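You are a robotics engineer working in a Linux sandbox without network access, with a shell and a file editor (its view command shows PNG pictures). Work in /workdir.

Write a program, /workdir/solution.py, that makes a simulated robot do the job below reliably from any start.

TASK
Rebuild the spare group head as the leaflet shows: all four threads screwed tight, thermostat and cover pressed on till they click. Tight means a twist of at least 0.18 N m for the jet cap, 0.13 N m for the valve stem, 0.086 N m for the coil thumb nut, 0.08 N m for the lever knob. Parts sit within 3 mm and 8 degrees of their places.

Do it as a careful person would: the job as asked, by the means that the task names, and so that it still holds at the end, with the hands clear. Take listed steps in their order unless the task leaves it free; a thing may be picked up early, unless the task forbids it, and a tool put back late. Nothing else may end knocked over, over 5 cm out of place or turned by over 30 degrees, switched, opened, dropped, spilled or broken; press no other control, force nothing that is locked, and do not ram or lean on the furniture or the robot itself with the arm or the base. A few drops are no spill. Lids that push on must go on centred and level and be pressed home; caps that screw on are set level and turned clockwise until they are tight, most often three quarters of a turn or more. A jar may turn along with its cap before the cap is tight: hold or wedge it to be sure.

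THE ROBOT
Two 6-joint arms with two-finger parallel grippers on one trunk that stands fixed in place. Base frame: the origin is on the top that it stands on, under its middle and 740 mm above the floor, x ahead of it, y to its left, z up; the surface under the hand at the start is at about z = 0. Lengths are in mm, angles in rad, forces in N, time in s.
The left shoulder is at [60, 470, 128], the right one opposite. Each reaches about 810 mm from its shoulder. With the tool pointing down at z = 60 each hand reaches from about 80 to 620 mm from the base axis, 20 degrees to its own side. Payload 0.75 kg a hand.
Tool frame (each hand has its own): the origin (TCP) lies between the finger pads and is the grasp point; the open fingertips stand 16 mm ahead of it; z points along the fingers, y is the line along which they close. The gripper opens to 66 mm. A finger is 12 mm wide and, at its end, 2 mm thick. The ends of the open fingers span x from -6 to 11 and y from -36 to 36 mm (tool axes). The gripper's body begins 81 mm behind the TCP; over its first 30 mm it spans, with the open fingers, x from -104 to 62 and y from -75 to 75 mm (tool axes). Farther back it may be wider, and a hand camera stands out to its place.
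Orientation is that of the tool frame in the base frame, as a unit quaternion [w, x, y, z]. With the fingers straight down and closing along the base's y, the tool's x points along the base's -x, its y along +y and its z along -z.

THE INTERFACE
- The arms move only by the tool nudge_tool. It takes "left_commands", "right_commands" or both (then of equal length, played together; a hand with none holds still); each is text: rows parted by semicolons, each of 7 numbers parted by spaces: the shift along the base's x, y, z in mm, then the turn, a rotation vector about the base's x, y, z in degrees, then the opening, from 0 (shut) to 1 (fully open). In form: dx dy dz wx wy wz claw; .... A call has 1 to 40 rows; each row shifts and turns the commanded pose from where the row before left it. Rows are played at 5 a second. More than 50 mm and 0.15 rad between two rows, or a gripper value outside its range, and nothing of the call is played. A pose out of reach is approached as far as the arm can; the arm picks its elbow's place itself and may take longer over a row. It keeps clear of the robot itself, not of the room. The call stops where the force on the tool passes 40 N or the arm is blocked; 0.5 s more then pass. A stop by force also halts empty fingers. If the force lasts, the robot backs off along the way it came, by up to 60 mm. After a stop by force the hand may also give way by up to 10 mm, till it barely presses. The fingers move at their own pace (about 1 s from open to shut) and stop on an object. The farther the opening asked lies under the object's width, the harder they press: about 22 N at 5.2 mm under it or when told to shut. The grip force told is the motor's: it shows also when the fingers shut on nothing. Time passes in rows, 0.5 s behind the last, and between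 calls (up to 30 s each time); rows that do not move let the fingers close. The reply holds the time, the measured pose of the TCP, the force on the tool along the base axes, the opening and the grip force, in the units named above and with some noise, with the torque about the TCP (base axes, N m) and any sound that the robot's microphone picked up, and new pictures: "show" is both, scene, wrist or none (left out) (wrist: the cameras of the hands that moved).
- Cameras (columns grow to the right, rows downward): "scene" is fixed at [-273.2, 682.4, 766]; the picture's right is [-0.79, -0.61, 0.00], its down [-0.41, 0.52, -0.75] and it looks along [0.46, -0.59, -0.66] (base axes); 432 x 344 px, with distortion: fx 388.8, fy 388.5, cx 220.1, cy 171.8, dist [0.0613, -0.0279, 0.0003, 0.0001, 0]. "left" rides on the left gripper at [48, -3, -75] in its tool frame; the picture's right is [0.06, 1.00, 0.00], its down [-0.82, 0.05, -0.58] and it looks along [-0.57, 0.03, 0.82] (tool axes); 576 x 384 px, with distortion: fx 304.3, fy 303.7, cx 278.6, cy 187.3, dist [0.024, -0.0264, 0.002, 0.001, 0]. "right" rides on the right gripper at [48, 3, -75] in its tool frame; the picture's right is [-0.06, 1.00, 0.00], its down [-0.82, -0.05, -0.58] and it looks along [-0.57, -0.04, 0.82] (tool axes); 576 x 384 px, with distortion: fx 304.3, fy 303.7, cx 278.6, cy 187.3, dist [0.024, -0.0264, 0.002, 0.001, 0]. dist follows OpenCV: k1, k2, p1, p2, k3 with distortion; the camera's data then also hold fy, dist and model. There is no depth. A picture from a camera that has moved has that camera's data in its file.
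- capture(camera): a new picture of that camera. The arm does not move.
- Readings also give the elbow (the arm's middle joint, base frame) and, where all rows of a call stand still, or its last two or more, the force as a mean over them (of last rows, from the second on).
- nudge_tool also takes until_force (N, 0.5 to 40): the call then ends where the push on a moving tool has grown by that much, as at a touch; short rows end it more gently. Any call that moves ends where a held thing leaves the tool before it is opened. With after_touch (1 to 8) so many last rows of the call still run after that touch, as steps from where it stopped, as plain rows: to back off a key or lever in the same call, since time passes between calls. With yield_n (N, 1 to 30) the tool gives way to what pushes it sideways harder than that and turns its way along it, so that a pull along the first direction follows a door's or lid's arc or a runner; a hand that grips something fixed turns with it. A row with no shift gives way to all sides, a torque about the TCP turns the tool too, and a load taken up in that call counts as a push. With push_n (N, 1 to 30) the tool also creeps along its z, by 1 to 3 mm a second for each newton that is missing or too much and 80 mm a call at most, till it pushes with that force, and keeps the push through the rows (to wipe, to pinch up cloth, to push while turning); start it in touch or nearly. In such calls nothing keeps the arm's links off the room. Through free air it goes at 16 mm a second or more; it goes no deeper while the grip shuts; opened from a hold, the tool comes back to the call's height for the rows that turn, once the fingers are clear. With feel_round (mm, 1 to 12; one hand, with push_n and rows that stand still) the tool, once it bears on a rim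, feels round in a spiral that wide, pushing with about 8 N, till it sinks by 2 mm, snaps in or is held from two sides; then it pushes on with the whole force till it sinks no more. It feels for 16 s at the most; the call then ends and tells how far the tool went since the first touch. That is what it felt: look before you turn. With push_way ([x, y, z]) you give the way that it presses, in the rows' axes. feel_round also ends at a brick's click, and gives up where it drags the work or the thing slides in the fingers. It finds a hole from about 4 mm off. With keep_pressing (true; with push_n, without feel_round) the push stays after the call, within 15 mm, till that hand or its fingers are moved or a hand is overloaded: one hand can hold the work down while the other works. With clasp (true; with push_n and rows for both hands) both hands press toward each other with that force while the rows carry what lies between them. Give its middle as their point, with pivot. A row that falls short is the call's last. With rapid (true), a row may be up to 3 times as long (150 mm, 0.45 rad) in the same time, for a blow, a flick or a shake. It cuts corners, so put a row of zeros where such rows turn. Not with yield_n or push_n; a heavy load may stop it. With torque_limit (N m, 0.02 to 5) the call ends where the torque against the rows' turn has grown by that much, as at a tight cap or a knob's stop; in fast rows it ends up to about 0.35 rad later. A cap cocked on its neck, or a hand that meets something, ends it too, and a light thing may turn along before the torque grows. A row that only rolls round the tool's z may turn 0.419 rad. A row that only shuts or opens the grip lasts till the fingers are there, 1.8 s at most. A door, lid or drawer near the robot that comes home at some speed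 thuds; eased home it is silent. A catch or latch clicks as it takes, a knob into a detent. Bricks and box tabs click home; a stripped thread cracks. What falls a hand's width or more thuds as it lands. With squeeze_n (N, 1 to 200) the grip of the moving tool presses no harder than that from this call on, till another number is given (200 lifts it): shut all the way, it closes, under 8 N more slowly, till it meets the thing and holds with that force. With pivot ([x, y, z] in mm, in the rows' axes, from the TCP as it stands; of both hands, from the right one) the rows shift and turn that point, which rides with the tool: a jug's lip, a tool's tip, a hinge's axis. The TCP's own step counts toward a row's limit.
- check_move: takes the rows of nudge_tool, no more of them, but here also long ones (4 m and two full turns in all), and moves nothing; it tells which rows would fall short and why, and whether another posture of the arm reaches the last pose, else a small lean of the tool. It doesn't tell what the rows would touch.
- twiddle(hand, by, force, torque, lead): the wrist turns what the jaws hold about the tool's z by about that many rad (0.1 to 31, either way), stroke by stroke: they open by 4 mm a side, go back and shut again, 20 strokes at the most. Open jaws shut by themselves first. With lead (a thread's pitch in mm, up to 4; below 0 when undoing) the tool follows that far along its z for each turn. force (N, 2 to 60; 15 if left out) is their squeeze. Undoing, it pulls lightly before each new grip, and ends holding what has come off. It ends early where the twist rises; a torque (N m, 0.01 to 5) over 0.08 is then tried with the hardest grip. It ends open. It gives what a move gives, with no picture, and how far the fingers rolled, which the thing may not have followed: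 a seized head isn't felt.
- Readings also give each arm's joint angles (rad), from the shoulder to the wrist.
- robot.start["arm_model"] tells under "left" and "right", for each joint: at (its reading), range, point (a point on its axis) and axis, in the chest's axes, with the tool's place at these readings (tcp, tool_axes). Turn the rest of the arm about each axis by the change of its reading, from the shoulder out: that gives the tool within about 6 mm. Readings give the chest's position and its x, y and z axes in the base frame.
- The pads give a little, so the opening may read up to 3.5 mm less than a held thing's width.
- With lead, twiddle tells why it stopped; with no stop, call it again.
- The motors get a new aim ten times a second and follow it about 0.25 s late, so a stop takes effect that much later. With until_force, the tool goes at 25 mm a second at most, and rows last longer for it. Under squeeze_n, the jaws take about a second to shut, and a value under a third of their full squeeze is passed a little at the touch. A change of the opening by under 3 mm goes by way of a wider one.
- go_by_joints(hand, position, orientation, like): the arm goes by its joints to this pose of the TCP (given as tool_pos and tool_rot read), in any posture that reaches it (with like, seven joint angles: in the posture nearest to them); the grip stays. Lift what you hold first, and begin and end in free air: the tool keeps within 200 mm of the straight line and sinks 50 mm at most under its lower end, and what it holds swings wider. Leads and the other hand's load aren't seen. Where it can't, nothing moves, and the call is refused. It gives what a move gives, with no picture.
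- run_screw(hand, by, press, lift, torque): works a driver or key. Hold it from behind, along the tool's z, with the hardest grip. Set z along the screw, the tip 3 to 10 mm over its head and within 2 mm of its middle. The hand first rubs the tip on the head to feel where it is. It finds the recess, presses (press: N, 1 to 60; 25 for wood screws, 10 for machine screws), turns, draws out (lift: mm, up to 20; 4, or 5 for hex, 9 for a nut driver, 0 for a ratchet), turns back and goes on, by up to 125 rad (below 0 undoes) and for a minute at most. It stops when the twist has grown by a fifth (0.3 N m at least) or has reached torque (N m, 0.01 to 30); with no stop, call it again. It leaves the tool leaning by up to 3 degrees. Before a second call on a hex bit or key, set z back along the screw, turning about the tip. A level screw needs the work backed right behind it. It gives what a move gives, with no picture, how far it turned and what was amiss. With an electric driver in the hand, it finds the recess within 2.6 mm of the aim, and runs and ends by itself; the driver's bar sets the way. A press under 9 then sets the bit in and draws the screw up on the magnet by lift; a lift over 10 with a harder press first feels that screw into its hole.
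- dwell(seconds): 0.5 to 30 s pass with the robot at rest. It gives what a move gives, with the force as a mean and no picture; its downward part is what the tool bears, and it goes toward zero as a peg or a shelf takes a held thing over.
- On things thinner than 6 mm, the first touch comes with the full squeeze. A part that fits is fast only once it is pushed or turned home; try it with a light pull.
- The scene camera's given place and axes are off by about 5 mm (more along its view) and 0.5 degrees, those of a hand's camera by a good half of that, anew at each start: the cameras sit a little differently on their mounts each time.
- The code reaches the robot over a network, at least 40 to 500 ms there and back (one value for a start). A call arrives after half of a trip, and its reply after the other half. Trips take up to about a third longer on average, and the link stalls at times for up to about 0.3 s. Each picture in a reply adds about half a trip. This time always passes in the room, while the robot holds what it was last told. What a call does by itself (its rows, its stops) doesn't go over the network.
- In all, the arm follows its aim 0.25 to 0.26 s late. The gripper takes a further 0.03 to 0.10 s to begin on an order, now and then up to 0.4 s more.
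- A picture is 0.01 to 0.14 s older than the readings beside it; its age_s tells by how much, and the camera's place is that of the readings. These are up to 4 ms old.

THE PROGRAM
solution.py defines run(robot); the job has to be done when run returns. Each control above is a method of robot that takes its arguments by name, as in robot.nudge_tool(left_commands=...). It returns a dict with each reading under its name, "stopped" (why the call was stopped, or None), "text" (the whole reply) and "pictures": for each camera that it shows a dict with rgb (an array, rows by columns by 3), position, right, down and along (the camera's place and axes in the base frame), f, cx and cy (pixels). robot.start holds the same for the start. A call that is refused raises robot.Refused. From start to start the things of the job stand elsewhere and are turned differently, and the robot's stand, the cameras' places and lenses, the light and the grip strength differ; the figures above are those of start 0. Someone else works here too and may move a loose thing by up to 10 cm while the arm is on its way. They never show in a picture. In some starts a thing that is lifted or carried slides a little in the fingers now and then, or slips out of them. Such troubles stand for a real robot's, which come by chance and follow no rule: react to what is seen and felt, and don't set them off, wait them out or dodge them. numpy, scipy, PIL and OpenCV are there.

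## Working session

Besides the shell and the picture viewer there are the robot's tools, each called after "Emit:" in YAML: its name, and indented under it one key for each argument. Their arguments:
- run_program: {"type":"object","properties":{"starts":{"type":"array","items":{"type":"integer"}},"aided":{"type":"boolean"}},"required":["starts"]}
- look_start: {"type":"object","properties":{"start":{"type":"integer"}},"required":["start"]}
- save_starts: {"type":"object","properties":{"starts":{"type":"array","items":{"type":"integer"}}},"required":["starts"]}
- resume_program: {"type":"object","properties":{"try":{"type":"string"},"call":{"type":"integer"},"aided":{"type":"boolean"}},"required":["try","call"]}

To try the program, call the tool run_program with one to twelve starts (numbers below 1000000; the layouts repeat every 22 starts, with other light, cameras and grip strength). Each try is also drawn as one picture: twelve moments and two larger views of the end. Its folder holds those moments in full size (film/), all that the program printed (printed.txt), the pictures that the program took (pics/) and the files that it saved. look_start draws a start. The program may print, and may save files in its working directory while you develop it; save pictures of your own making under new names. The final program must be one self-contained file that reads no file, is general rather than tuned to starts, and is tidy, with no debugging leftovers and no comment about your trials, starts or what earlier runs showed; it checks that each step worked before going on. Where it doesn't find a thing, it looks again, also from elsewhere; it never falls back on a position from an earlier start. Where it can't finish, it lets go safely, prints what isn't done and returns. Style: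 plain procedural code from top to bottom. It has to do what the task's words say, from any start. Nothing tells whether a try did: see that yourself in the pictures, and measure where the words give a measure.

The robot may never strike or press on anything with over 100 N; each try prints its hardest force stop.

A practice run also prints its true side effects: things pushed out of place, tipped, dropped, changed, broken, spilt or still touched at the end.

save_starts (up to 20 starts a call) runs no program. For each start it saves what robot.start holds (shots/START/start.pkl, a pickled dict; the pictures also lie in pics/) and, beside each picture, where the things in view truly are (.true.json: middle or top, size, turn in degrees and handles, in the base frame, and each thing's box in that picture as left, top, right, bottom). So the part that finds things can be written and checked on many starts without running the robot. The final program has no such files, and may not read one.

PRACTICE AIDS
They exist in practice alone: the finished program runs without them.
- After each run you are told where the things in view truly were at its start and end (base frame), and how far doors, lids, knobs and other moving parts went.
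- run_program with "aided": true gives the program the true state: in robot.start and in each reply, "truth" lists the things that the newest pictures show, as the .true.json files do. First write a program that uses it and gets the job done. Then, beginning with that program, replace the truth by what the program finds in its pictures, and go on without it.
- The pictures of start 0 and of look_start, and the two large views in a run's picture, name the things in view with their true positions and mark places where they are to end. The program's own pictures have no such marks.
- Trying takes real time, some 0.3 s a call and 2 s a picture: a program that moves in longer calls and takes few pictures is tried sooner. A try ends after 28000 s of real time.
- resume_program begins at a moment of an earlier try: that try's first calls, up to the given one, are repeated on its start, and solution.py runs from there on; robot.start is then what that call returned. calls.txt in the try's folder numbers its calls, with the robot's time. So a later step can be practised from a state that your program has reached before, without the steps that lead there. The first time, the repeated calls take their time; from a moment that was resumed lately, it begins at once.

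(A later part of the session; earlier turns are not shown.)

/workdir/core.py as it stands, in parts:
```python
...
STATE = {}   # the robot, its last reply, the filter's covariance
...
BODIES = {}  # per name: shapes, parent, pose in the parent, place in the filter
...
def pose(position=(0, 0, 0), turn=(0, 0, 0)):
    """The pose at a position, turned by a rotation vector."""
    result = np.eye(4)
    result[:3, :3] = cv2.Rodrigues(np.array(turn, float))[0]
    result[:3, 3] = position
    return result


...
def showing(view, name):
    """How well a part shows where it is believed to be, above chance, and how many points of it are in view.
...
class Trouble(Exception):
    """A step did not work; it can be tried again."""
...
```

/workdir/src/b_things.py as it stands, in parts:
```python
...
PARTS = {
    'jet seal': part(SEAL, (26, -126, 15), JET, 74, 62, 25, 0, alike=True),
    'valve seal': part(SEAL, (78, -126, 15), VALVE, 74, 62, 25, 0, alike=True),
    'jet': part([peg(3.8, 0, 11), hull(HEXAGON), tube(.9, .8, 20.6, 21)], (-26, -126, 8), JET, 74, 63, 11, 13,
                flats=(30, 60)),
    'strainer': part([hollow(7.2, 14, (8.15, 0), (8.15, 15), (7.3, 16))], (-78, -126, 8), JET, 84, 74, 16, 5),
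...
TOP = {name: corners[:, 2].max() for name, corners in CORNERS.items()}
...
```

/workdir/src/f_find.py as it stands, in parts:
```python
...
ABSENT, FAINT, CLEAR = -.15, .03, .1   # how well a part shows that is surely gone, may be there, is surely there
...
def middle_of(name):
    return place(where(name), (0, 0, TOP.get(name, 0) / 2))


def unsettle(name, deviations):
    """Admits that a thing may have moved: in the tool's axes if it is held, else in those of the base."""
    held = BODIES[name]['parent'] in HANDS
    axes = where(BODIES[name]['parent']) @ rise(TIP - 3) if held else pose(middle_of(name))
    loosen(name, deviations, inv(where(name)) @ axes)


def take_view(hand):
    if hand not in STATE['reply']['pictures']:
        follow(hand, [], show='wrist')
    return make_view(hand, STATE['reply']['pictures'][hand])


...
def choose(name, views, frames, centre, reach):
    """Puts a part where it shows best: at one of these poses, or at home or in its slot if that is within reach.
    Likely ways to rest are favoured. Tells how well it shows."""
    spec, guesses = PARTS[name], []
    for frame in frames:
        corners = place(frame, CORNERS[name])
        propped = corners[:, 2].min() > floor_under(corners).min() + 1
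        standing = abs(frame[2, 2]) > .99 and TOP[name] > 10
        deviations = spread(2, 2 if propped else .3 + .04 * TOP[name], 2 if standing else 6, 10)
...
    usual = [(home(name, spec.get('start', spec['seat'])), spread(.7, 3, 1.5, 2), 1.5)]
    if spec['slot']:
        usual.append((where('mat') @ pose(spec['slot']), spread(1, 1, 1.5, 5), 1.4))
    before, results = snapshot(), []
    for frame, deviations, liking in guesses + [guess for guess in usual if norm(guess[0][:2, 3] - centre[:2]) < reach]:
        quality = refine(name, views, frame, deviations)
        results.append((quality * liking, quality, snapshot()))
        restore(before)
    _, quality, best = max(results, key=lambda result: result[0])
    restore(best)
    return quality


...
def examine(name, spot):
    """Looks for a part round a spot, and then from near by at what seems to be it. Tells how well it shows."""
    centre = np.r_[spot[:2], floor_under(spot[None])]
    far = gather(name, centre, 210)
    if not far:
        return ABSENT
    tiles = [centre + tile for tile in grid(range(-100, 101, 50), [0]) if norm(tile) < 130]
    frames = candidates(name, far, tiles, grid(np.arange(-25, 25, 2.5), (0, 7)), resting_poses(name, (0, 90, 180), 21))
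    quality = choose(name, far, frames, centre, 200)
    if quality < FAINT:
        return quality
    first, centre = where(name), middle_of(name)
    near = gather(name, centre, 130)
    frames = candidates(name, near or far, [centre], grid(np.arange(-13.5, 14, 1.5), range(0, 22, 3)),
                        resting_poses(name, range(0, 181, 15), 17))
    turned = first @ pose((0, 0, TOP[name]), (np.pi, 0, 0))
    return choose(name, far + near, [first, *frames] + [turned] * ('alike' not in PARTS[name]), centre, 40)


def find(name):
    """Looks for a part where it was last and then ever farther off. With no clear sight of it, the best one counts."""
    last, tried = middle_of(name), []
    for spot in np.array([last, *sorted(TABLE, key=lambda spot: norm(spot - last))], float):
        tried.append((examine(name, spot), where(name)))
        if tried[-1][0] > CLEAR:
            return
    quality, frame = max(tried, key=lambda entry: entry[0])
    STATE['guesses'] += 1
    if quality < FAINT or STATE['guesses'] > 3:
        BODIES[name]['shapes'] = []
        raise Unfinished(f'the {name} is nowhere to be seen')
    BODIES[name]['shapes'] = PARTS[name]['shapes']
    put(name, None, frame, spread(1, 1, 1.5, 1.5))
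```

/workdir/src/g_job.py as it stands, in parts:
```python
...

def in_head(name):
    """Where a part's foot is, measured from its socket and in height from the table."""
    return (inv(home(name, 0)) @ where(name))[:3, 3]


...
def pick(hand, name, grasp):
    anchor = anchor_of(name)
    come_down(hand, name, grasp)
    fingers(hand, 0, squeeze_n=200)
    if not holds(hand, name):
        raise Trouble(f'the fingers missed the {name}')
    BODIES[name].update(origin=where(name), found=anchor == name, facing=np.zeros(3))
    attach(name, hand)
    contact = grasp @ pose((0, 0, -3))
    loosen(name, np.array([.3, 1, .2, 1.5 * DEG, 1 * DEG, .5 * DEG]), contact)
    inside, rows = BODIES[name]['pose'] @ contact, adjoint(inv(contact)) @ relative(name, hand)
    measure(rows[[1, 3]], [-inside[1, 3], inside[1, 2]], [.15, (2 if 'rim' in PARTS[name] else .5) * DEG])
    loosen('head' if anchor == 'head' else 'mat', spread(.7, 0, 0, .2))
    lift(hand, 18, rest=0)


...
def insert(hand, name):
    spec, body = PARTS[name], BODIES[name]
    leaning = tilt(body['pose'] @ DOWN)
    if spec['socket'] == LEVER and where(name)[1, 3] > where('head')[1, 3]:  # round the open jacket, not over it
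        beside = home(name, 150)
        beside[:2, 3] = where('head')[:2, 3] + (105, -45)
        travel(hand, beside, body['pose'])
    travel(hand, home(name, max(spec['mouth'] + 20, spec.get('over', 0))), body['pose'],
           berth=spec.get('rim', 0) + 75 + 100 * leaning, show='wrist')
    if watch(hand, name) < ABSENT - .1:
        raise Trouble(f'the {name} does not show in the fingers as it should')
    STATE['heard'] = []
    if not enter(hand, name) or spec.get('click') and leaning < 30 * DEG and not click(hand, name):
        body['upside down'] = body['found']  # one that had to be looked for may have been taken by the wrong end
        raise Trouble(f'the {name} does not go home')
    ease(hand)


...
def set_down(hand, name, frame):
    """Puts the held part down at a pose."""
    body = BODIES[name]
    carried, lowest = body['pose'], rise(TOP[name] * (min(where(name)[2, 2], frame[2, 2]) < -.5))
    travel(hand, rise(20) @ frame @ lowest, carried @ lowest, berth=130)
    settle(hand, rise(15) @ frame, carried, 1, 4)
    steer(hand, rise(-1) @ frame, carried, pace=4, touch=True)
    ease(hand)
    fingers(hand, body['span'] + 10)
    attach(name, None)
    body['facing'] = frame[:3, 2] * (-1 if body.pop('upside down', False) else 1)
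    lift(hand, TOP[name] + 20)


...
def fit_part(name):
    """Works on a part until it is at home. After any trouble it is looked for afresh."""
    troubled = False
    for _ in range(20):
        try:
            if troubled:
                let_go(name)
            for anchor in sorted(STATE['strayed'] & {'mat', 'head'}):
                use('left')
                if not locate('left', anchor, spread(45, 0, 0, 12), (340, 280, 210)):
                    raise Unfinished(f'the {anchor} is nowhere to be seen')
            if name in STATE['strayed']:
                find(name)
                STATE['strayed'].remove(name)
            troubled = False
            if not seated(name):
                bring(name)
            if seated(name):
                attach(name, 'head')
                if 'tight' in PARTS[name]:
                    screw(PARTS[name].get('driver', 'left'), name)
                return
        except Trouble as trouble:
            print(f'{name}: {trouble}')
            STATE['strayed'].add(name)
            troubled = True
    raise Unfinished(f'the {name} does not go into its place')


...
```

```bash
cd /workdir && export OPENBLAS_NUM_THREADS=1 && python3 - <<'E'
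def sub(f,a,b):
    s=open('src/'+f).read(); assert s.count(a)==1,(f,a,s.count(a)); open('src/'+f,'w').write(s.replace(a,b))
sub('f_find.py','''    """Puts a part where it shows best: at one of these poses, or at home or in its slot if that is within reach.
    Likely ways to rest are favoured. Tells how well it shows."""
    spec, guesses = PARTS[name], []
    for frame in frames:
''','''    """Puts a part where it shows best: at one of these poses, or else at home, in its slot or as it was laid down.
    Likely ways to rest are favoured. Tells how well it shows."""
    spec, laid, guesses = PARTS[name], BODIES[name].get('laid', []), []
    for frame in frames + [other for other in laid if norm(other[:2, 3] - centre[:2]) < reach]:
''')
sub('f_find.py',"""        contrary = frame[:3, 2] @ BODIES[name].get('facing', (0, 0, 0)) < -.7
        guesses.append((frame, deviations, (1 + .25 * (frame[2, 2] > .99) + .15 * (not propped)) / (1 + contrary)))
""","""        contrary = any(frame[:3, 2] @ other[:3, 2] < -.7 for other in laid)
        guesses.append((frame, deviations, (1 + .25 * (frame[2, 2] > .99) + .15 * (not propped)) / (1 + .3 * contrary)))
""")
sub('f_find.py',"""    turned = first @ pose((0, 0, TOP[name]), (np.pi, 0, 0))
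    return choose(name, far + near, [first, *frames] + [turned] * ('alike' not in PARTS[name]), centre, 40)
""","""    return choose(name, far + near, [first, *frames] + [first @ flip(name)] * ('alike' not in PARTS[name]), centre, 40)
""")
sub('f_find.py','''def unsettle(name, dev''','''def flip(name):
    """Turns a part end for end."""
    return pose((0, 0, TOP[name]), (np.pi, 0, 0))


def unsettle(name, dev''')
sub('f_find.py',"""        if tried[-1][0] > CLEAR:
            return
""","""        if tried[-1][0] > (FAINT if BODIES[name].get('laid') and norm(middle_of(name) - last) < 15 else CLEAR):
            return
""")
sub('g_job.py',"found=anchor == name, facing=np.zeros(3))","found=anchor == name, laid=[])")
sub('g_job.py',"""    body['facing'] = frame[:3, 2] * (-1 if body.pop('upside down', False) else 1)
""","""    body['laid'] = [frame @ flip(name) if body.pop('upside down', False) else frame]
""")
sub('g_job.py',"""    STATE['heard'] = []
    if not enter""","""    for other in beneath(name):
        if body['found'] and showing(take_view(hand), other)[0] < ABSENT:
            STATE['strayed'].add(other)
            raise Trouble(f'the {other} is no longer in its place')
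    STATE['heard'] = []
    if not enter""")
sub('g_job.py',"""def in_head(name):""","""def beneath(name):
    \"\"\"The part that went on the same socket just before this one, if there is any.\"\"\"
    earlier = itertools.takewhile(lambda other: other != name, PARTS)
    return [other for other in earlier if PARTS[other]['socket'] == PARTS[name]['socket']][-1:]


def in_head(name):""")
sub('g_job.py',"""            if name in STATE['strayed']:
                find(name)
""","""            for other in STATE['strayed'].intersection(beneath(name)):
                fit_part(other)
            if name in STATE['strayed']:
                find(name)
""")
E
./mk.sh final; python3 osr.py 023_start54:strainer:1 023_start55:spring:0 023_start55:spring:1 2>&1 | tail -3; python3 dv.py 023_start55 023_start49 023_start54| cut -c1-700
```

```text
1731 core.py
023_start54:strainer:1 0.02 0.08 [ 51.63 319.94  14.68] [np.float64(0.13), np.float64(0.06), np.float64(-0.0)]
023_start55:spring:0 -0.18 -0.15 [153.02  71.48  91.26] [np.float64(-0.27), np.float64(-0.39), np.float64(-0.02)]
023_start55:spring:1 0.05 -0.01 [157.08  71.97  73.84] [np.float64(0.06), np.float64(-0.01), np.float64(-0.05)]
--- 023_start55
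  g60 0 9 -0 | DROP 9 of 13 | l far 0.41 [134,86,62]/1 | l near 0.38 [134,86,61]/0 T[135,90,64]/0 | g90 12 7 -0 | DONE valve seal t162
  g15 0 1 -0 | DROP 10 of 15 | l far 0.24 [242,130,6]/90 | l near 0.18 [243,130,5]/90 T[228,135,6]/90 | gnone left 6 | g-180 105 1 29 | SETDOWN | (1 miss) l far 0.21 [237,289,14]/90 | l near 0.25 [237,288,14]/90 T[251,302,14]/90 | g-180 50 10 -30 | DONE plunger t455
  g15 0 1 -0 | DROP 6 of 11 | l far 0.05 [156,73,74]/5 | l near -0.18 [153,71,91]/2 T[108,210,13]/90 | l far 0.05 [155,73,77]/2 | l near 0.05 [157,72,74]/7 T[108,210,13]/90 | l far 0.05 [154,73,74]/1 | l near -0.14 [167,81,61]/87 T[108,210,13]/90 | l far 0.05 [154,73,88]/0 | l near 0.04 [156,74,76]/4 T[108,210,13]/90 | l far 0.05 [154,73,88]/0 | l near 0.01 [156,73,76]/3 T[108,210,13]/90 | l far 0.06 [333,121,12]/90 | l near -0.01 [325,117,17]/69 T[108,210,13]/90 | (1 miss) l far 0.05 [154,73,88]/0 | l near 0.04 [156,73,76]/4 T[108,210,13]/90 | l far 0.05 [-60,-24,11]/85 | l near -0.15 [-60,-24,11]/85 T[108,210,13]/90 | (13 miss) l near 0.04 [156,72,74]/4 T[108,210,13]/90 | g60 0 91 0 | g-30
--- 023_start49
  g60 0 9 0 | DROP 3 of 15 | l far 0.21 [1,196,14]/6 | l near 0.26 [1,196,14]/2 T[8,195,17]/0 | g60 0 7 -0 | DONE valve seal t163
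  g15 0 1 -0 | DROP 6 of 16 | (2 miss) l far 0.19 [71,275,7]/0 | l near 0.23 [70,274,8]/0 T[77,273,25]/0 | g15 0 13 -0 | DONE plunger t395
  g30 0 1 -0 | DROP 8 of 13 | (1 miss) l near 0.03 [171,38,75]/5 T[109,160,7]/0 | l far 0.05 [170,37,73]/3 | l near 0.06 [171,38,75]/5 T[109,160,7]/0 | l far 0.14 [102,162,0]/1 | l near 0.09 [103,162,-1]/7 T[109,160,7]/0 | (1 miss) l near 0.03 [170,38,75]/4 T[109,160,7]/0 | l far 0.04 [170,39,74]/2 | l near 0.02 [169,38,76]/1 T[109,160,7]/0 | (1 miss) l far 0.12 [101,164,1]/5 | l near 0.15 [102,162,-1]/4 T[109,160,7]/0 | g0 0 41 0 | DONE spring t888
--- 023_start54
  g15 0 9 -0 | DROP 6 of 17 | l far 0.24 [25,206,7]/3 | l near 0.43 [26,206,7]/1 T[29,207,10]/0 | g-45 24 8 150 | DONE jet seal t192
  g-30 0 1 0 | DROP 5 of 19 | l far 0.05 [-73,307,5]/91 | l near 0.15 [-73,309,4]/89 T[-59,309,5]/90 | gnone left 8 | g-148 90 1 -120 | SETDOWN | l far 0.08 [254,318,13]/97 | l near 0.06 [254,319,12]/90 T[252,308,13]/90 | l far 0.06 [254,318,13]/97 | l near 0.08 [254,319,12]/89 T[252,308,13]/90 | l far 0.04 [254,318,12]/91 | l near 0.06 [254,319,12]/86 T[252,308,13]/90 | (6 miss) l far 0.05 [153,-24,63]/0 | l near -0.14 [153,-25,59]/2 T[252,308,13]/90 | (2 miss) l far 0.05 [153,-23,63]/0 | l near -0.14 [153,-23,61]/1 T[252,308,13]/90 | (2 miss) l far 0.05 [154,-23,63]/0 | l near -0.13 [153,-24,60]/2 T[252,308,13]/90 | (4 miss) r far 0.05 [105,-233,10]/93 | r near -0.09 [108,-231,14]/70 T[69,
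  g-15 18 1 120 | the strainer is not where it was  call 206 t1699 | l far 0.19 [14,317,22]/178 | l near 0.21 [14,317,22]/179 T[18,317,16]/0 | gnone left 6 | g-150 150 1 -144 | SETDOWN | DROP 7 of 21 | (1 miss) l far 0.06 [52,319,14]/84 | l near 0.02 [52,320,15]/91 T[58,312,16]/89 | (10 miss) l far 0.05 [152,-23,74]/0 | l near 0.00 [152,-23,63]/2 T[58,312,16]/89 | (1 miss) l far 0.05 [-65,-12,7]/88 | l near -0.15 [-65,-12,7]/88 T[58,312,16]/89 | (4 miss) r near -0.02 [333,-157,23]/82 T[58,312,16]/89 | (3 miss) r near -0.11 [290,-352,1]/76 T[58,312,16]/89 | l near 0.00 [52,319,14]/85 T[58,312,16]/89 | Unfinished: the strainer is nowhere to be seen  call 316 t2662
```

View /workdir/v/a.png

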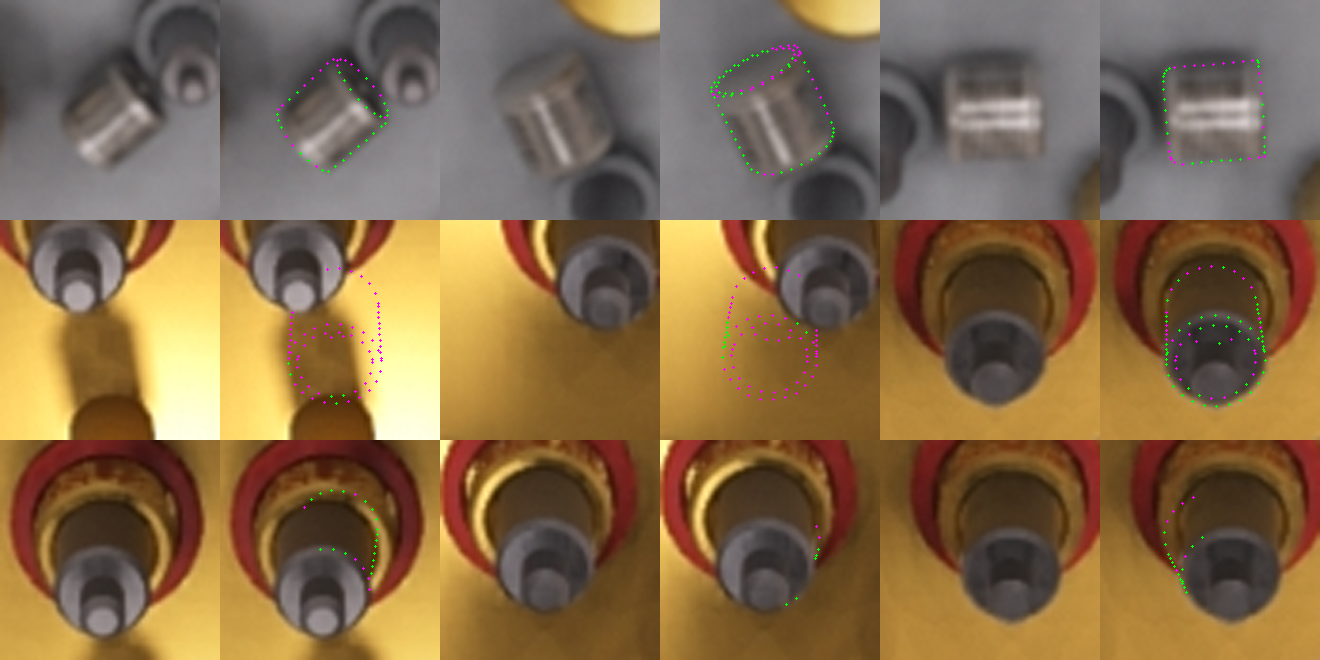

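```bash
cd /workdir; ls; ls src; wc -l src/*.py; cat mk.sh
```

```text
__pycache__
att.py
ba0.py
bias.py
calls.py
core.py
crops.py
df2.py
dim2.py
dim3.py
dim4.py
dimfit.py
dv.py
dv.sh
endz.py
endz2.py
fake.py
ffit.py
ffit2.py
geo.py
head_fit.pkl
jl.py
kfit.py
kin0.py
lib0.py
loose.py
lv.sh
mat_fit.pkl
meas.py
mhead.py
mhead2.py
mk.sh
mmat.py
mont.py
oan.py
obeneath.py
ocache.py
ocover.py
of.sh
of_base.txt
ofind.py
oflip.py
ojudge.py
olook.py
oplan.py
osp.py
osr.py
pics
plot.py
reach.py
rep.py
retry.py
runs
sagfit.py
shots
show.py
slides.py
slips.py
solution.py
src
src_017
src_022
src_024
start0
t1.py
t2.py
t3.py
t4.py
t5.py
t6.py
t7.py
t8.py
t9.py
tr.py
tw.py
v
vis0.py
x1.py
a_head.py
b_things.py
c_filter.py
d_vision.py
dev.py
e_motion.py
f_find.py
g_job.py
  188 src/a_head.py
  160 src/b_things.py
  123 src/c_filter.py
  207 src/d_vision.py
  128 src/dev.py
  318 src/e_motion.py
  293 src/f_find.py
  442 src/g_job.py
 1859 total
#!/bin/bash
# usage: mk.sh [final]   (dev script is read from stdin)
cd /workdir
cat src/[a-z]_*.py > core.py
if [ "$1" = final ]; then cp core.py solution.py; else cat core.py src/dev.py - > solution.py; fi
python3 -m py_compile solution.py && wc -l core.py
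```

```bash
cd /workdir; cat src/g_job.py
```

```text
# ---------------------------------------------------------------- handling

PITCH = 1.25            # of all four threads
SWING = 2.75            # how far the wrist rolls to either side
LEEWAY = 65.            # how far above its places a part is carried
WRIST_FRICTION = .08    # N m that the torque reading may hold beyond the true twist
STEEPEST = 52 * DEG     # how far the fingers may lean
LEANS = (0, 12, 18, 24, -12, -22)               # of the fingers against a part that stands ...
STRONG_LEANS = (33, 40, 45, 50, -33, -40, -45)  # ... and against one that lies


def home(name, height):
    return where('head') @ pose((*PARTS[name]['socket'], height), (0, 0, BODIES[name].get('swing', 0)))


def beneath(name):
    """The part that went on the same socket just before this one, if there is any."""
    earlier = itertools.takewhile(lambda other: other != name, PARTS)
    return [other for other in earlier if PARTS[other]['socket'] == PARTS[name]['socket']][-1:]


def in_head(name):
    """Where a part's foot is, measured from its socket and in height from the table."""
    return (inv(home(name, 0)) @ where(name))[:3, 3]


def seated(name):
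    """Whether a part sits upright in its place, or on the start of its thread."""
    spec, foot = PARTS[name], in_head(name)
    return (norm(foot[:2]) < 2.5 and -3 < foot[2] - spec['seat'] < spec.get('start', spec['seat']) - spec['seat'] + 2.5
            and tilt(where(name)) < 6 * DEG and (name in STATE['clicked'] or not spec.get('click')))


def grip_frame(name, turn, lean=0., ahead=0.):
    """The fingertips' frame in the part's own."""
    spec = PARTS[name]
    return (spin(turn) @ pose((0, spec.get('rim', 0), spec['grip'] + 3), (0, lean, 0)) @ DOWN @ pose((-ahead, 0, 3)))


def side_grasps(name, leans):
    """Grasps across a part's axis from all sides, at these leans (in degrees) of the fingers against that axis."""
    spec, now = PARTS[name], where(name)
    first, step = spec.get('flats', (0, 15))
    if abs(now[2, 2]) < .99 and step < 90:
        first = np.arctan2(now[2, 1], now[2, 0]) / DEG
    grasps = [grip_frame(name, turn * DEG, lean * DEG, 0 if 'rim' in spec else 2)
              for turn in first + np.arange(0, 360, step) for lean in leans]
    if 'waist' in spec and tilt(now) > 20 * DEG:
        return [rise(spec['waist'][1] - spec['grip']) @ grasp for grasp in grasps]
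    return grasps


def end_grasps(name):
    """Grasps from end to end."""
    return [rise(TOP[name] / 2) @ spin(turn * DEG) @ pose(turn=(side * np.pi / 2, 0, 0)) @ DOWN @ pose((-2, 0, 3))
            for turn in range(0, 360, 15) for side in (-1, 1) if 10 < TOP[name] < FULL_OPENING - 15]


def span(name, grasp):
    """How wide a part is between the fingers."""
    spec = PARTS[name]
    if abs(grasp[2, 1]) > .7:
        return TOP[name]
    return spec['waist'][0] if 'waist' in spec and grasp[2, 3] > spec['grip'] + 10 else spec['width']


def plan(hand, name, grasps, ends, limit):
    """The grasp and the end pose that the arm reaches and that leave the hand most room. Each end has its own cost."""
    things, start = obstacles(name), where(name)
    floor = floor_under(middle_of(name)[None])[0]

    def burden(frame, opening):
        slope = frame[2, 1]
        if -frame[2, 2] < np.cos(STEEPEST) or abs(slope) > .52:
            return np.inf
        tool = frame @ inv(FINGERTIPS)
        return (crowding(tool, opening, things) + 12.5 * tilt(tool @ DOWN) + 100 * slope ** 2
                + max(strain(hand, tool), strain(hand, rise(LEEWAY) @ tool) / 2))

    starts, choices = [], []
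    for grasp in grasps:
        opening = span(name, grasp) + 10
        tips = place(start @ grasp @ inv(FINGERTIPS), np.vstack(both_fingers(FINGER[:4], opening)))
        short = max(0, floor + 1 - tips[:, 2].min())
        grasp = grasp @ rise(-short / max(.6, -(start @ grasp)[2, 2]))
        starts.append((burden(start @ grasp, opening) + 2 * short ** 2 + 20 * (abs(grasp[2, 1]) > .7), grasp))
    for cost, grasp in sorted(starts, key=lambda choice: choice[0])[:60]:
        if cost < limit:
            extra, end = min(((more + burden(end @ grasp, span(name, grasp) + 6), end) for more, end in ends),
                             key=lambda choice: choice[0])
            choices += [(cost + extra + more, margin, grasp, end) for more, margin in ((0, 12), (15, 5), (60, 0))]
    for cost, margin, grasp, end in sorted(choices, key=lambda choice: choice[0]):
        tools = []
        for frame in (start, end):
            tool = frame @ grasp @ inv(FINGERTIPS)
            inward = pose(-margin * spin(outward(hand, tool[:3, 3]))[:3, 0]) @ rise(-margin)
            tools += [rise(LEEWAY) @ tool, inward @ tool, rise(LEEWAY) @ tool]
        if cost < limit and reachable(hand, tools):
            return grasp, end
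    return None, None


def above(frame, height):
    """A pose of the fingertips, drawn back upward without a shift along the line on which they close."""
    way = np.array([0, 0, 1]) - frame[2, 1] * frame[:3, 1]
    return pose(height * way / way[2]) @ frame


def come_down(hand, name, grasp):
    """Brings the open fingers round a part, which has to show where it is expected."""
    width = BODIES[name]['span'] = span(name, grasp)
    depth = pillars([name])[:, 3].max() - (where(name) @ grasp)[2, 3]
    travel(hand, above(where(name) @ grasp, depth + 22), berth=75 + 100 * tilt(where(name) @ grasp @ DOWN),
           opening=width + 30, show='wrist')
    if look(hand, anchor_of(name), name, NUDGED) < ABSENT:
        raise Trouble(f'the {name} is not where it was')
    goal = where(name) @ grasp
    steer(hand, above(goal, depth + 7), FINGERTIPS, ROUGH, opening=width + 10)
    settle(hand, above(goal, depth + 5), FINGERTIPS, 2, 4)
    for attempt in range(4):
        if not steer(hand, above(goal, .3), FINGERTIPS) and STATE['reply']['stopped']:
            break
        if miss(hand, goal, FINGERTIPS)[2] < -1.2:
            steer(hand, goal, FINGERTIPS, FINE)
        error = miss(hand, goal, FINGERTIPS)
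        if norm(error[:2]) < 1.5 + .3 * attempt and -1.2 - .7 * attempt < error[2] < 2:
            return
        steer(hand, above(goal, 9), FINGERTIPS)
    raise Trouble(f'the fingers did not get round the {name}')


def holds(hand, name):
    return -4 < ARMS[hand]['opening'] - BODIES[name]['span'] < 3 and ARMS[hand]['opening'] > .6


def pick(hand, name, grasp):
    anchor = anchor_of(name)
    come_down(hand, name, grasp)
    fingers(hand, 0, squeeze_n=200)
    if not holds(hand, name):
        raise Trouble(f'the fingers missed the {name}')
    BODIES[name].update(origin=where(name), found=anchor == name, laid=[])
    attach(name, hand)
    contact = grasp @ pose((0, 0, -3))
    loosen(name, np.array([.3, 1, .2, 1.5 * DEG, 1 * DEG, .5 * DEG]), contact)
    inside, rows = BODIES[name]['pose'] @ contact, adjoint(inv(contact)) @ relative(name, hand)
    measure(rows[[1, 3]], [-inside[1, 3], inside[1, 2]], [.15, (2 if 'rim' in PARTS[name] else .5) * DEG])
    loosen('head' if anchor == 'head' else 'mat', spread(.7, 0, 0, .2))
    lift(hand, 18, rest=0)


def watch(hand, name):
    """Looks at the head and at how the carried part sits in the fingers."""
    if ARMS[hand]['opening'] < .6:
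        raise Trouble(f'the {name} slipped out of the fingers')
    return look(hand, 'head', name, IN_FINGERS * (1 if holds(hand, name) else np.array([2, 1, 5, 1, 2, 1])))


def pass_rim(hand, name, attempt):
    """Lowers the held part onto the rim of its socket. Tells whether it went past."""
    mouth = PARTS[name]['mouth']
    steer(hand, home(name, mouth + 7), BODIES[name]['pose'], ROUGH, show='wrist')
    if 'tight' in PARTS[name] and in_head(name)[2] < mouth + 1 and STATE['reply'][hand + '_ft_force'][2] < -8:
        return True  # the thread has already caught it
    watch(hand, name)
    carried = BODIES[name]['pose']
    if abs(in_head(name)[2] - mouth - 6) > 3 or tilt(where(name)) > 2 * DEG:
        steer(hand, home(name, mouth + 5), carried, ROUGH)
    aside = spin(2.4 * attempt)[:3, 0] * (attempt > 3)
    line_up(hand, pose(aside) @ home(name, mouth), carried)
    lower(hand, in_head(name)[2] - mouth + 5, carried, rest=2)
    if in_head(name)[2] > mouth - 2:
        press(hand, 4, carried)
    return in_head(name)[2] < mouth - 2


def enter(hand, name):
    """Lowers the held part to its seat, or to the start of its thread. Tells whether it got there."""
    spec = PARTS[name]
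    bottom = spec.get('start', spec['seat'])
    for attempt in range(8):
        if pass_rim(hand, name, attempt):
            steer(hand, home(name, bottom - 1.5), BODIES[name]['pose'], pace=5, touch=True)
            if in_head(name)[2] < bottom + 4 or spec.get('click'):
                return True
        watch(hand, name)
        lift(hand, 14 + max(0, spec['mouth'] - in_head(name)[2]))
    return False


def click(hand, name):
    """Presses the held part ever harder until it is heard to click."""
    for force in (8, 12, 16, 20, 24):
        if STATE['heard'][-1:] != ['snap']:
            press(hand, force, BODIES[name]['pose'])
    return 'snap' in STATE['heard']


def insert(hand, name):
    spec, body = PARTS[name], BODIES[name]
    leaning = tilt(body['pose'] @ DOWN)
    if spec['socket'] == LEVER and where(name)[1, 3] > where('head')[1, 3]:  # round the open jacket, not over it
        beside = home(name, 150)
        beside[:2, 3] = where('head')[:2, 3] + (105, -45)
        travel(hand, beside, body['pose'])
    travel(hand, home(name, max(spec['mouth'] + 20, spec.get('over', 0))), body['pose'],
           berth=spec.get('rim', 0) + 75 + 100 * leaning, show='wrist')
    if watch(hand, name) < ABSENT - .1:
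        raise Trouble(f'the {name} does not show in the fingers as it should')
    for other in beneath(name):
        if body['found'] and showing(take_view(hand), other)[0] < ABSENT:
            STATE['strayed'].add(other)
            raise Trouble(f'the {other} is no longer in its place')
    STATE['heard'] = []
    if not enter(hand, name) or spec.get('click') and leaning < 30 * DEG and not click(hand, name):
        body['upside down'] = body['found']  # one that had to be looked for may have been taken by the wrong end
        raise Trouble(f'the {name} does not go home')
    ease(hand)


def release(hand, name):
    """Leaves a part in its place and checks that it shows there."""
    spec = PARTS[name]
    fingers(hand, BODIES[name]['span'] + 7)
    put(name, 'head', inv(where('head')) @ home(name, spec.get('start', spec['seat'])), spread(.4, 1, .7, 3))
    withdraw(hand, name)
    if STATE['heard'][-1:] == ['snap']:
        STATE['clicked'].add(name)


def withdraw(hand, name):
    lift(hand, TOP[name] - PARTS[name]['grip'] + 14, rest=0)
    fingers(hand, 60, show='wrist')
    loosen('head', spread(.3, 0, 0, .2))
    if look(hand, 'head', name, spread(1.5, 4, 6, 3)) < 0 or not abs(in_head(name)[:2]).max() < 2.5:
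        raise Trouble(f'the {name} does not show in its place')


def set_down(hand, name, frame):
    """Puts the held part down at a pose."""
    body = BODIES[name]
    carried, lowest = body['pose'], rise(TOP[name] * (min(where(name)[2, 2], frame[2, 2]) < -.5))
    travel(hand, rise(20) @ frame @ lowest, carried @ lowest, berth=130)
    settle(hand, rise(15) @ frame, carried, 1, 4)
    steer(hand, rise(-1) @ frame, carried, pace=4, touch=True)
    ease(hand)
    fingers(hand, body['span'] + 10)
    attach(name, None)
    body['laid'] = [frame @ flip(name) if body.pop('upside down', False) else frame]
    lift(hand, TOP[name] + 20)


def take_anew(hand, name, angle, squeeze):
    """Opens, winds the wrist back to an angle and grips the part again on its axis."""
    ease(hand)
    fingers(hand, PARTS[name]['width'] + 7)
    roll(hand, angle)
    turn = heading(where(hand) @ DOWN) - heading(where(name))
    settle(hand, where(name) @ grip_frame(name, turn), FINGERTIPS, 2.2, 2, tries=4)
    fingers(hand, 0, squeeze_n=squeeze)
    if not holds(hand, name):
        raise Trouble(f'the fingers lost the {name} on its thread')


def tighten(hand, name):
    """Turns in small steps with the hardest grip. Tells whether the twist rose above what is asked for."""
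    take_anew(hand, name, -.8, 200)
    wanted, readings = PARTS[name]['tight'] + WRIST_FRICTION, [0]
    for angle in np.arange(-.77, .8, .03):
        roll(hand, angle)
        readings.append(twist(hand))
        if min(readings[-2:]) > wanted:
            return True
    return np.sort(readings)[-3] > wanted


def screw(hand, name):
    """Turns a part down its thread, stroke by stroke, and tightens it."""
    spec, body = PARTS[name], BODIES[name]
    use(hand)
    put(name, 'head', pose((*spec['socket'], body.setdefault('height', spec['start']))), spread(.3, 1, .5, 3))
    come_down(hand, name, grip_frame(name, outward(hand, where(name)[:3, 3]) - heading(where(name))))
    for _ in range(int((spec['start'] - spec['seat']) / PITCH) + 6):
        put(name, 'head', pose((*spec['socket'], body['height'])), spread(.3, 1, .5, 3))
        take_anew(hand, name, -SWING, 16)
        lower(hand, PITCH, FINGERTIPS, rest=0)
        free = roll(hand, SWING, torque_limit=.1)
        body['height'] = max(spec['seat'], body['height'] - PITCH * (wrist_angle(hand) + SWING) / (2 * np.pi))
        if not free and tighten(hand, name):
            break
    else:
        raise Trouble(f'the {name} does not tighten')
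    ease(hand)
    fingers(hand, spec['width'] + 7)
    put(name, 'head', pose((*spec['socket'], body['height'])), spread(.3, 1, .5, 3))
    withdraw(hand, name)
    anchor_command(hand)
    if body['height'] > spec['seat'] + PITCH:
        raise Unfinished(f'the {name} binds on its thread')


# ---------------------------------------------------------------- the job

def stand_by(hand):
    side = -CLOCKWISE[hand]
    travel(hand, pose((200, 290 * side, 190)) @ spin(-side * 55 * DEG) @ DOWN, opening=FULL_OPENING)


def use(hand):
    """Gives the room over the head to one hand."""
    if STATE.get('working', hand) != hand:
        stand_by(STATE['working'])
    STATE['working'] = hand


def survey():
    """Finds the head and the parts. The first guesses only say where to look."""
    for hand in HANDS:
        calibrate_mount(hand)
    for hand in HANDS:
        anchor_command(hand)
    add_body('mat', MAT, None, pose((140, 265, 0), (0, 0, -np.pi / 2)), spread(1, .1, .03, 1))
    add_body('head', HEAD, None, pose((155, 30, 0), (0, 0, -np.pi / 2)), spread(1, .1, .03, 1))
    for name, spec in PARTS.items():
        if spec['slot']:
            add_body(name, spec['shapes'], 'mat', pose(spec['slot']), spread(.3, .05, .3, .5))
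    for name, spot in (('jacket', (220, -250)), ('cover', (62, -235))):
        add_body(name, PARTS[name]['shapes'], None, pose((*spot, MAT_TOP), (0, 0, -np.pi / 2)), spread(1, .1, .03, .01))
    use('right')
    head_found = locate('right', 'head', spread(25, 0, 0, 15), (280, 210))
    for name in ('jacket', 'cover'):
        if not locate('right', name, spread(20, 0, 0, 0), (260,)):
            STATE['strayed'].add(name)
    use('left')
    if not locate('left', 'mat', spread(20, 0, 0, 6), (300, 220)):
        STATE['strayed'].add('mat')
    if not locate('left', 'head', spread(0 if head_found else 40, 0, 0, 0 if head_found else 20), (280, 210)):
        STATE['strayed'].add('head')


def clearing(hand, name):
    """Poses at a free spot, with their costs, from which a hand can take a part well: standing, or else lying."""
    spot = place(where('mat'), (-40, 115, MAT_TOP)) if hand == 'left' else place(where('head'), (70, 112, 0))
    steady = norm(CORNERS[name][CORNERS[name][:, 2] < .5], axis=1).max() > 3.5
    attitudes = [(0 if steady else 100, 0, 0)] + [(cost, slant, side) for side in (-80, 80)
                                                  for cost, slant in ((40, 90), (60, 105), (80, 118))]
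    return [(cost, pose(spot) @ resting(name, slant * DEG, outward(hand, spot) + side * DEG, turn * DEG))
            for cost, slant, side in attitudes for turn in range(0, 360, 90 if name == 'coil' and slant else 15)]


def bring(name):
    """Takes a part to its place. One that lies awkwardly is only put down where it can be taken better."""
    spec, standing = PARTS[name], tilt(where(name)) < 20 * DEG
    first = spec.get('hand', 'left' if middle_of(name)[1] > -110 else 'right')
    BODIES[name]['swing'] = 0
    swings = range(0, 360, 360 if name == 'coil' and standing else spec.get('flats', (0, 30))[1])
    homes = [(8 * (swing > 0), home(name, spec['seat']) @ spin(swing * DEG)) for swing in swings]
    for hand in sorted(HANDS, key=lambda hand: hand != first):
        use(hand)
        grasps = side_grasps(name, LEANS if standing else LEANS + STRONG_LEANS)
        grasp, end = plan(hand, name, grasps, homes, 2000 if standing else 200)
        if grasp is not None:
            BODIES[name]['swing'] = heading(inv(where('head')) @ end)
            pick(hand, name, grasp)
            insert(hand, name)
            release(hand, name)
            return
        grasps = side_grasps(name, range(-165, 166, 15)) + end_grasps(name)
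        grasp, end = plan(hand, name, grasps, clearing(hand, name), 2000)
        if grasp is not None:
            pick(hand, name, grasp)
            set_down(hand, name, end)
            STATE['strayed'].add(name)
            return
    raise Unfinished(f'the {name} is out of reach')


def let_go(name):
    """Frees the working hand: a part that it still holds is put back where it was taken."""
    hand, body = STATE['working'], BODIES[name]
    follow(hand, [], rest=3)
    if body['parent'] == hand and ARMS[hand]['opening'] > .6 and ARMS[hand]['claw'] == 0:
        lift(hand, 25)
        set_down(hand, name, body['origin'])
    else:
        if body['parent'] == hand:  # it fell a little way back along its path
            back = body['origin'][:3, 3] - where(name)[:3, 3]
            put(name, None, pose(back * min(1, 70 / norm(back))) @ where(name), np.full(6, 1e-4))
        fingers(hand, max(ARMS[hand]['opening'], body.get('span', 0) + 7))
        lift(hand, 40)
    anchor_command(hand)


def fit_part(name):
    """Works on a part until it is at home. After any trouble it is looked for afresh."""
    troubled = False
    for _ in range(20):
        try:
            if troubled:
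                let_go(name)
            for anchor in sorted(STATE['strayed'] & {'mat', 'head'}):
                use('left')
                if not locate('left', anchor, spread(45, 0, 0, 12), (340, 280, 210)):
                    raise Unfinished(f'the {anchor} is nowhere to be seen')
            for other in STATE['strayed'].intersection(beneath(name)):
                fit_part(other)
            if name in STATE['strayed']:
                find(name)
                STATE['strayed'].remove(name)
            troubled = False
            if not seated(name):
                bring(name)
            if seated(name):
                attach(name, 'head')
                if 'tight' in PARTS[name]:
                    screw(PARTS[name].get('driver', 'left'), name)
                return
        except Trouble as trouble:
            print(f'{name}: {trouble}')
            STATE['strayed'].add(name)
            troubled = True
    raise Unfinished(f'the {name} does not go into its place')


def run(robot):
    begin(robot)
    left = list(PARTS)
    try:
        survey()
        while left:
            fit_part(left[0])
            left.pop(0)
        print('The group head is rebuilt.')
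    except (Trouble, Unfinished, robot.Refused) as reason:
        print(f'Stopped: {reason}. Not done: {", ".join(left)}.')
    try:
        if left:
            let_go(left[0])
        stand_by(STATE['working'])
    except (Trouble, robot.Refused) as reason:
        print(f'The {STATE["working"]} hand is not clear: {reason}.')
```

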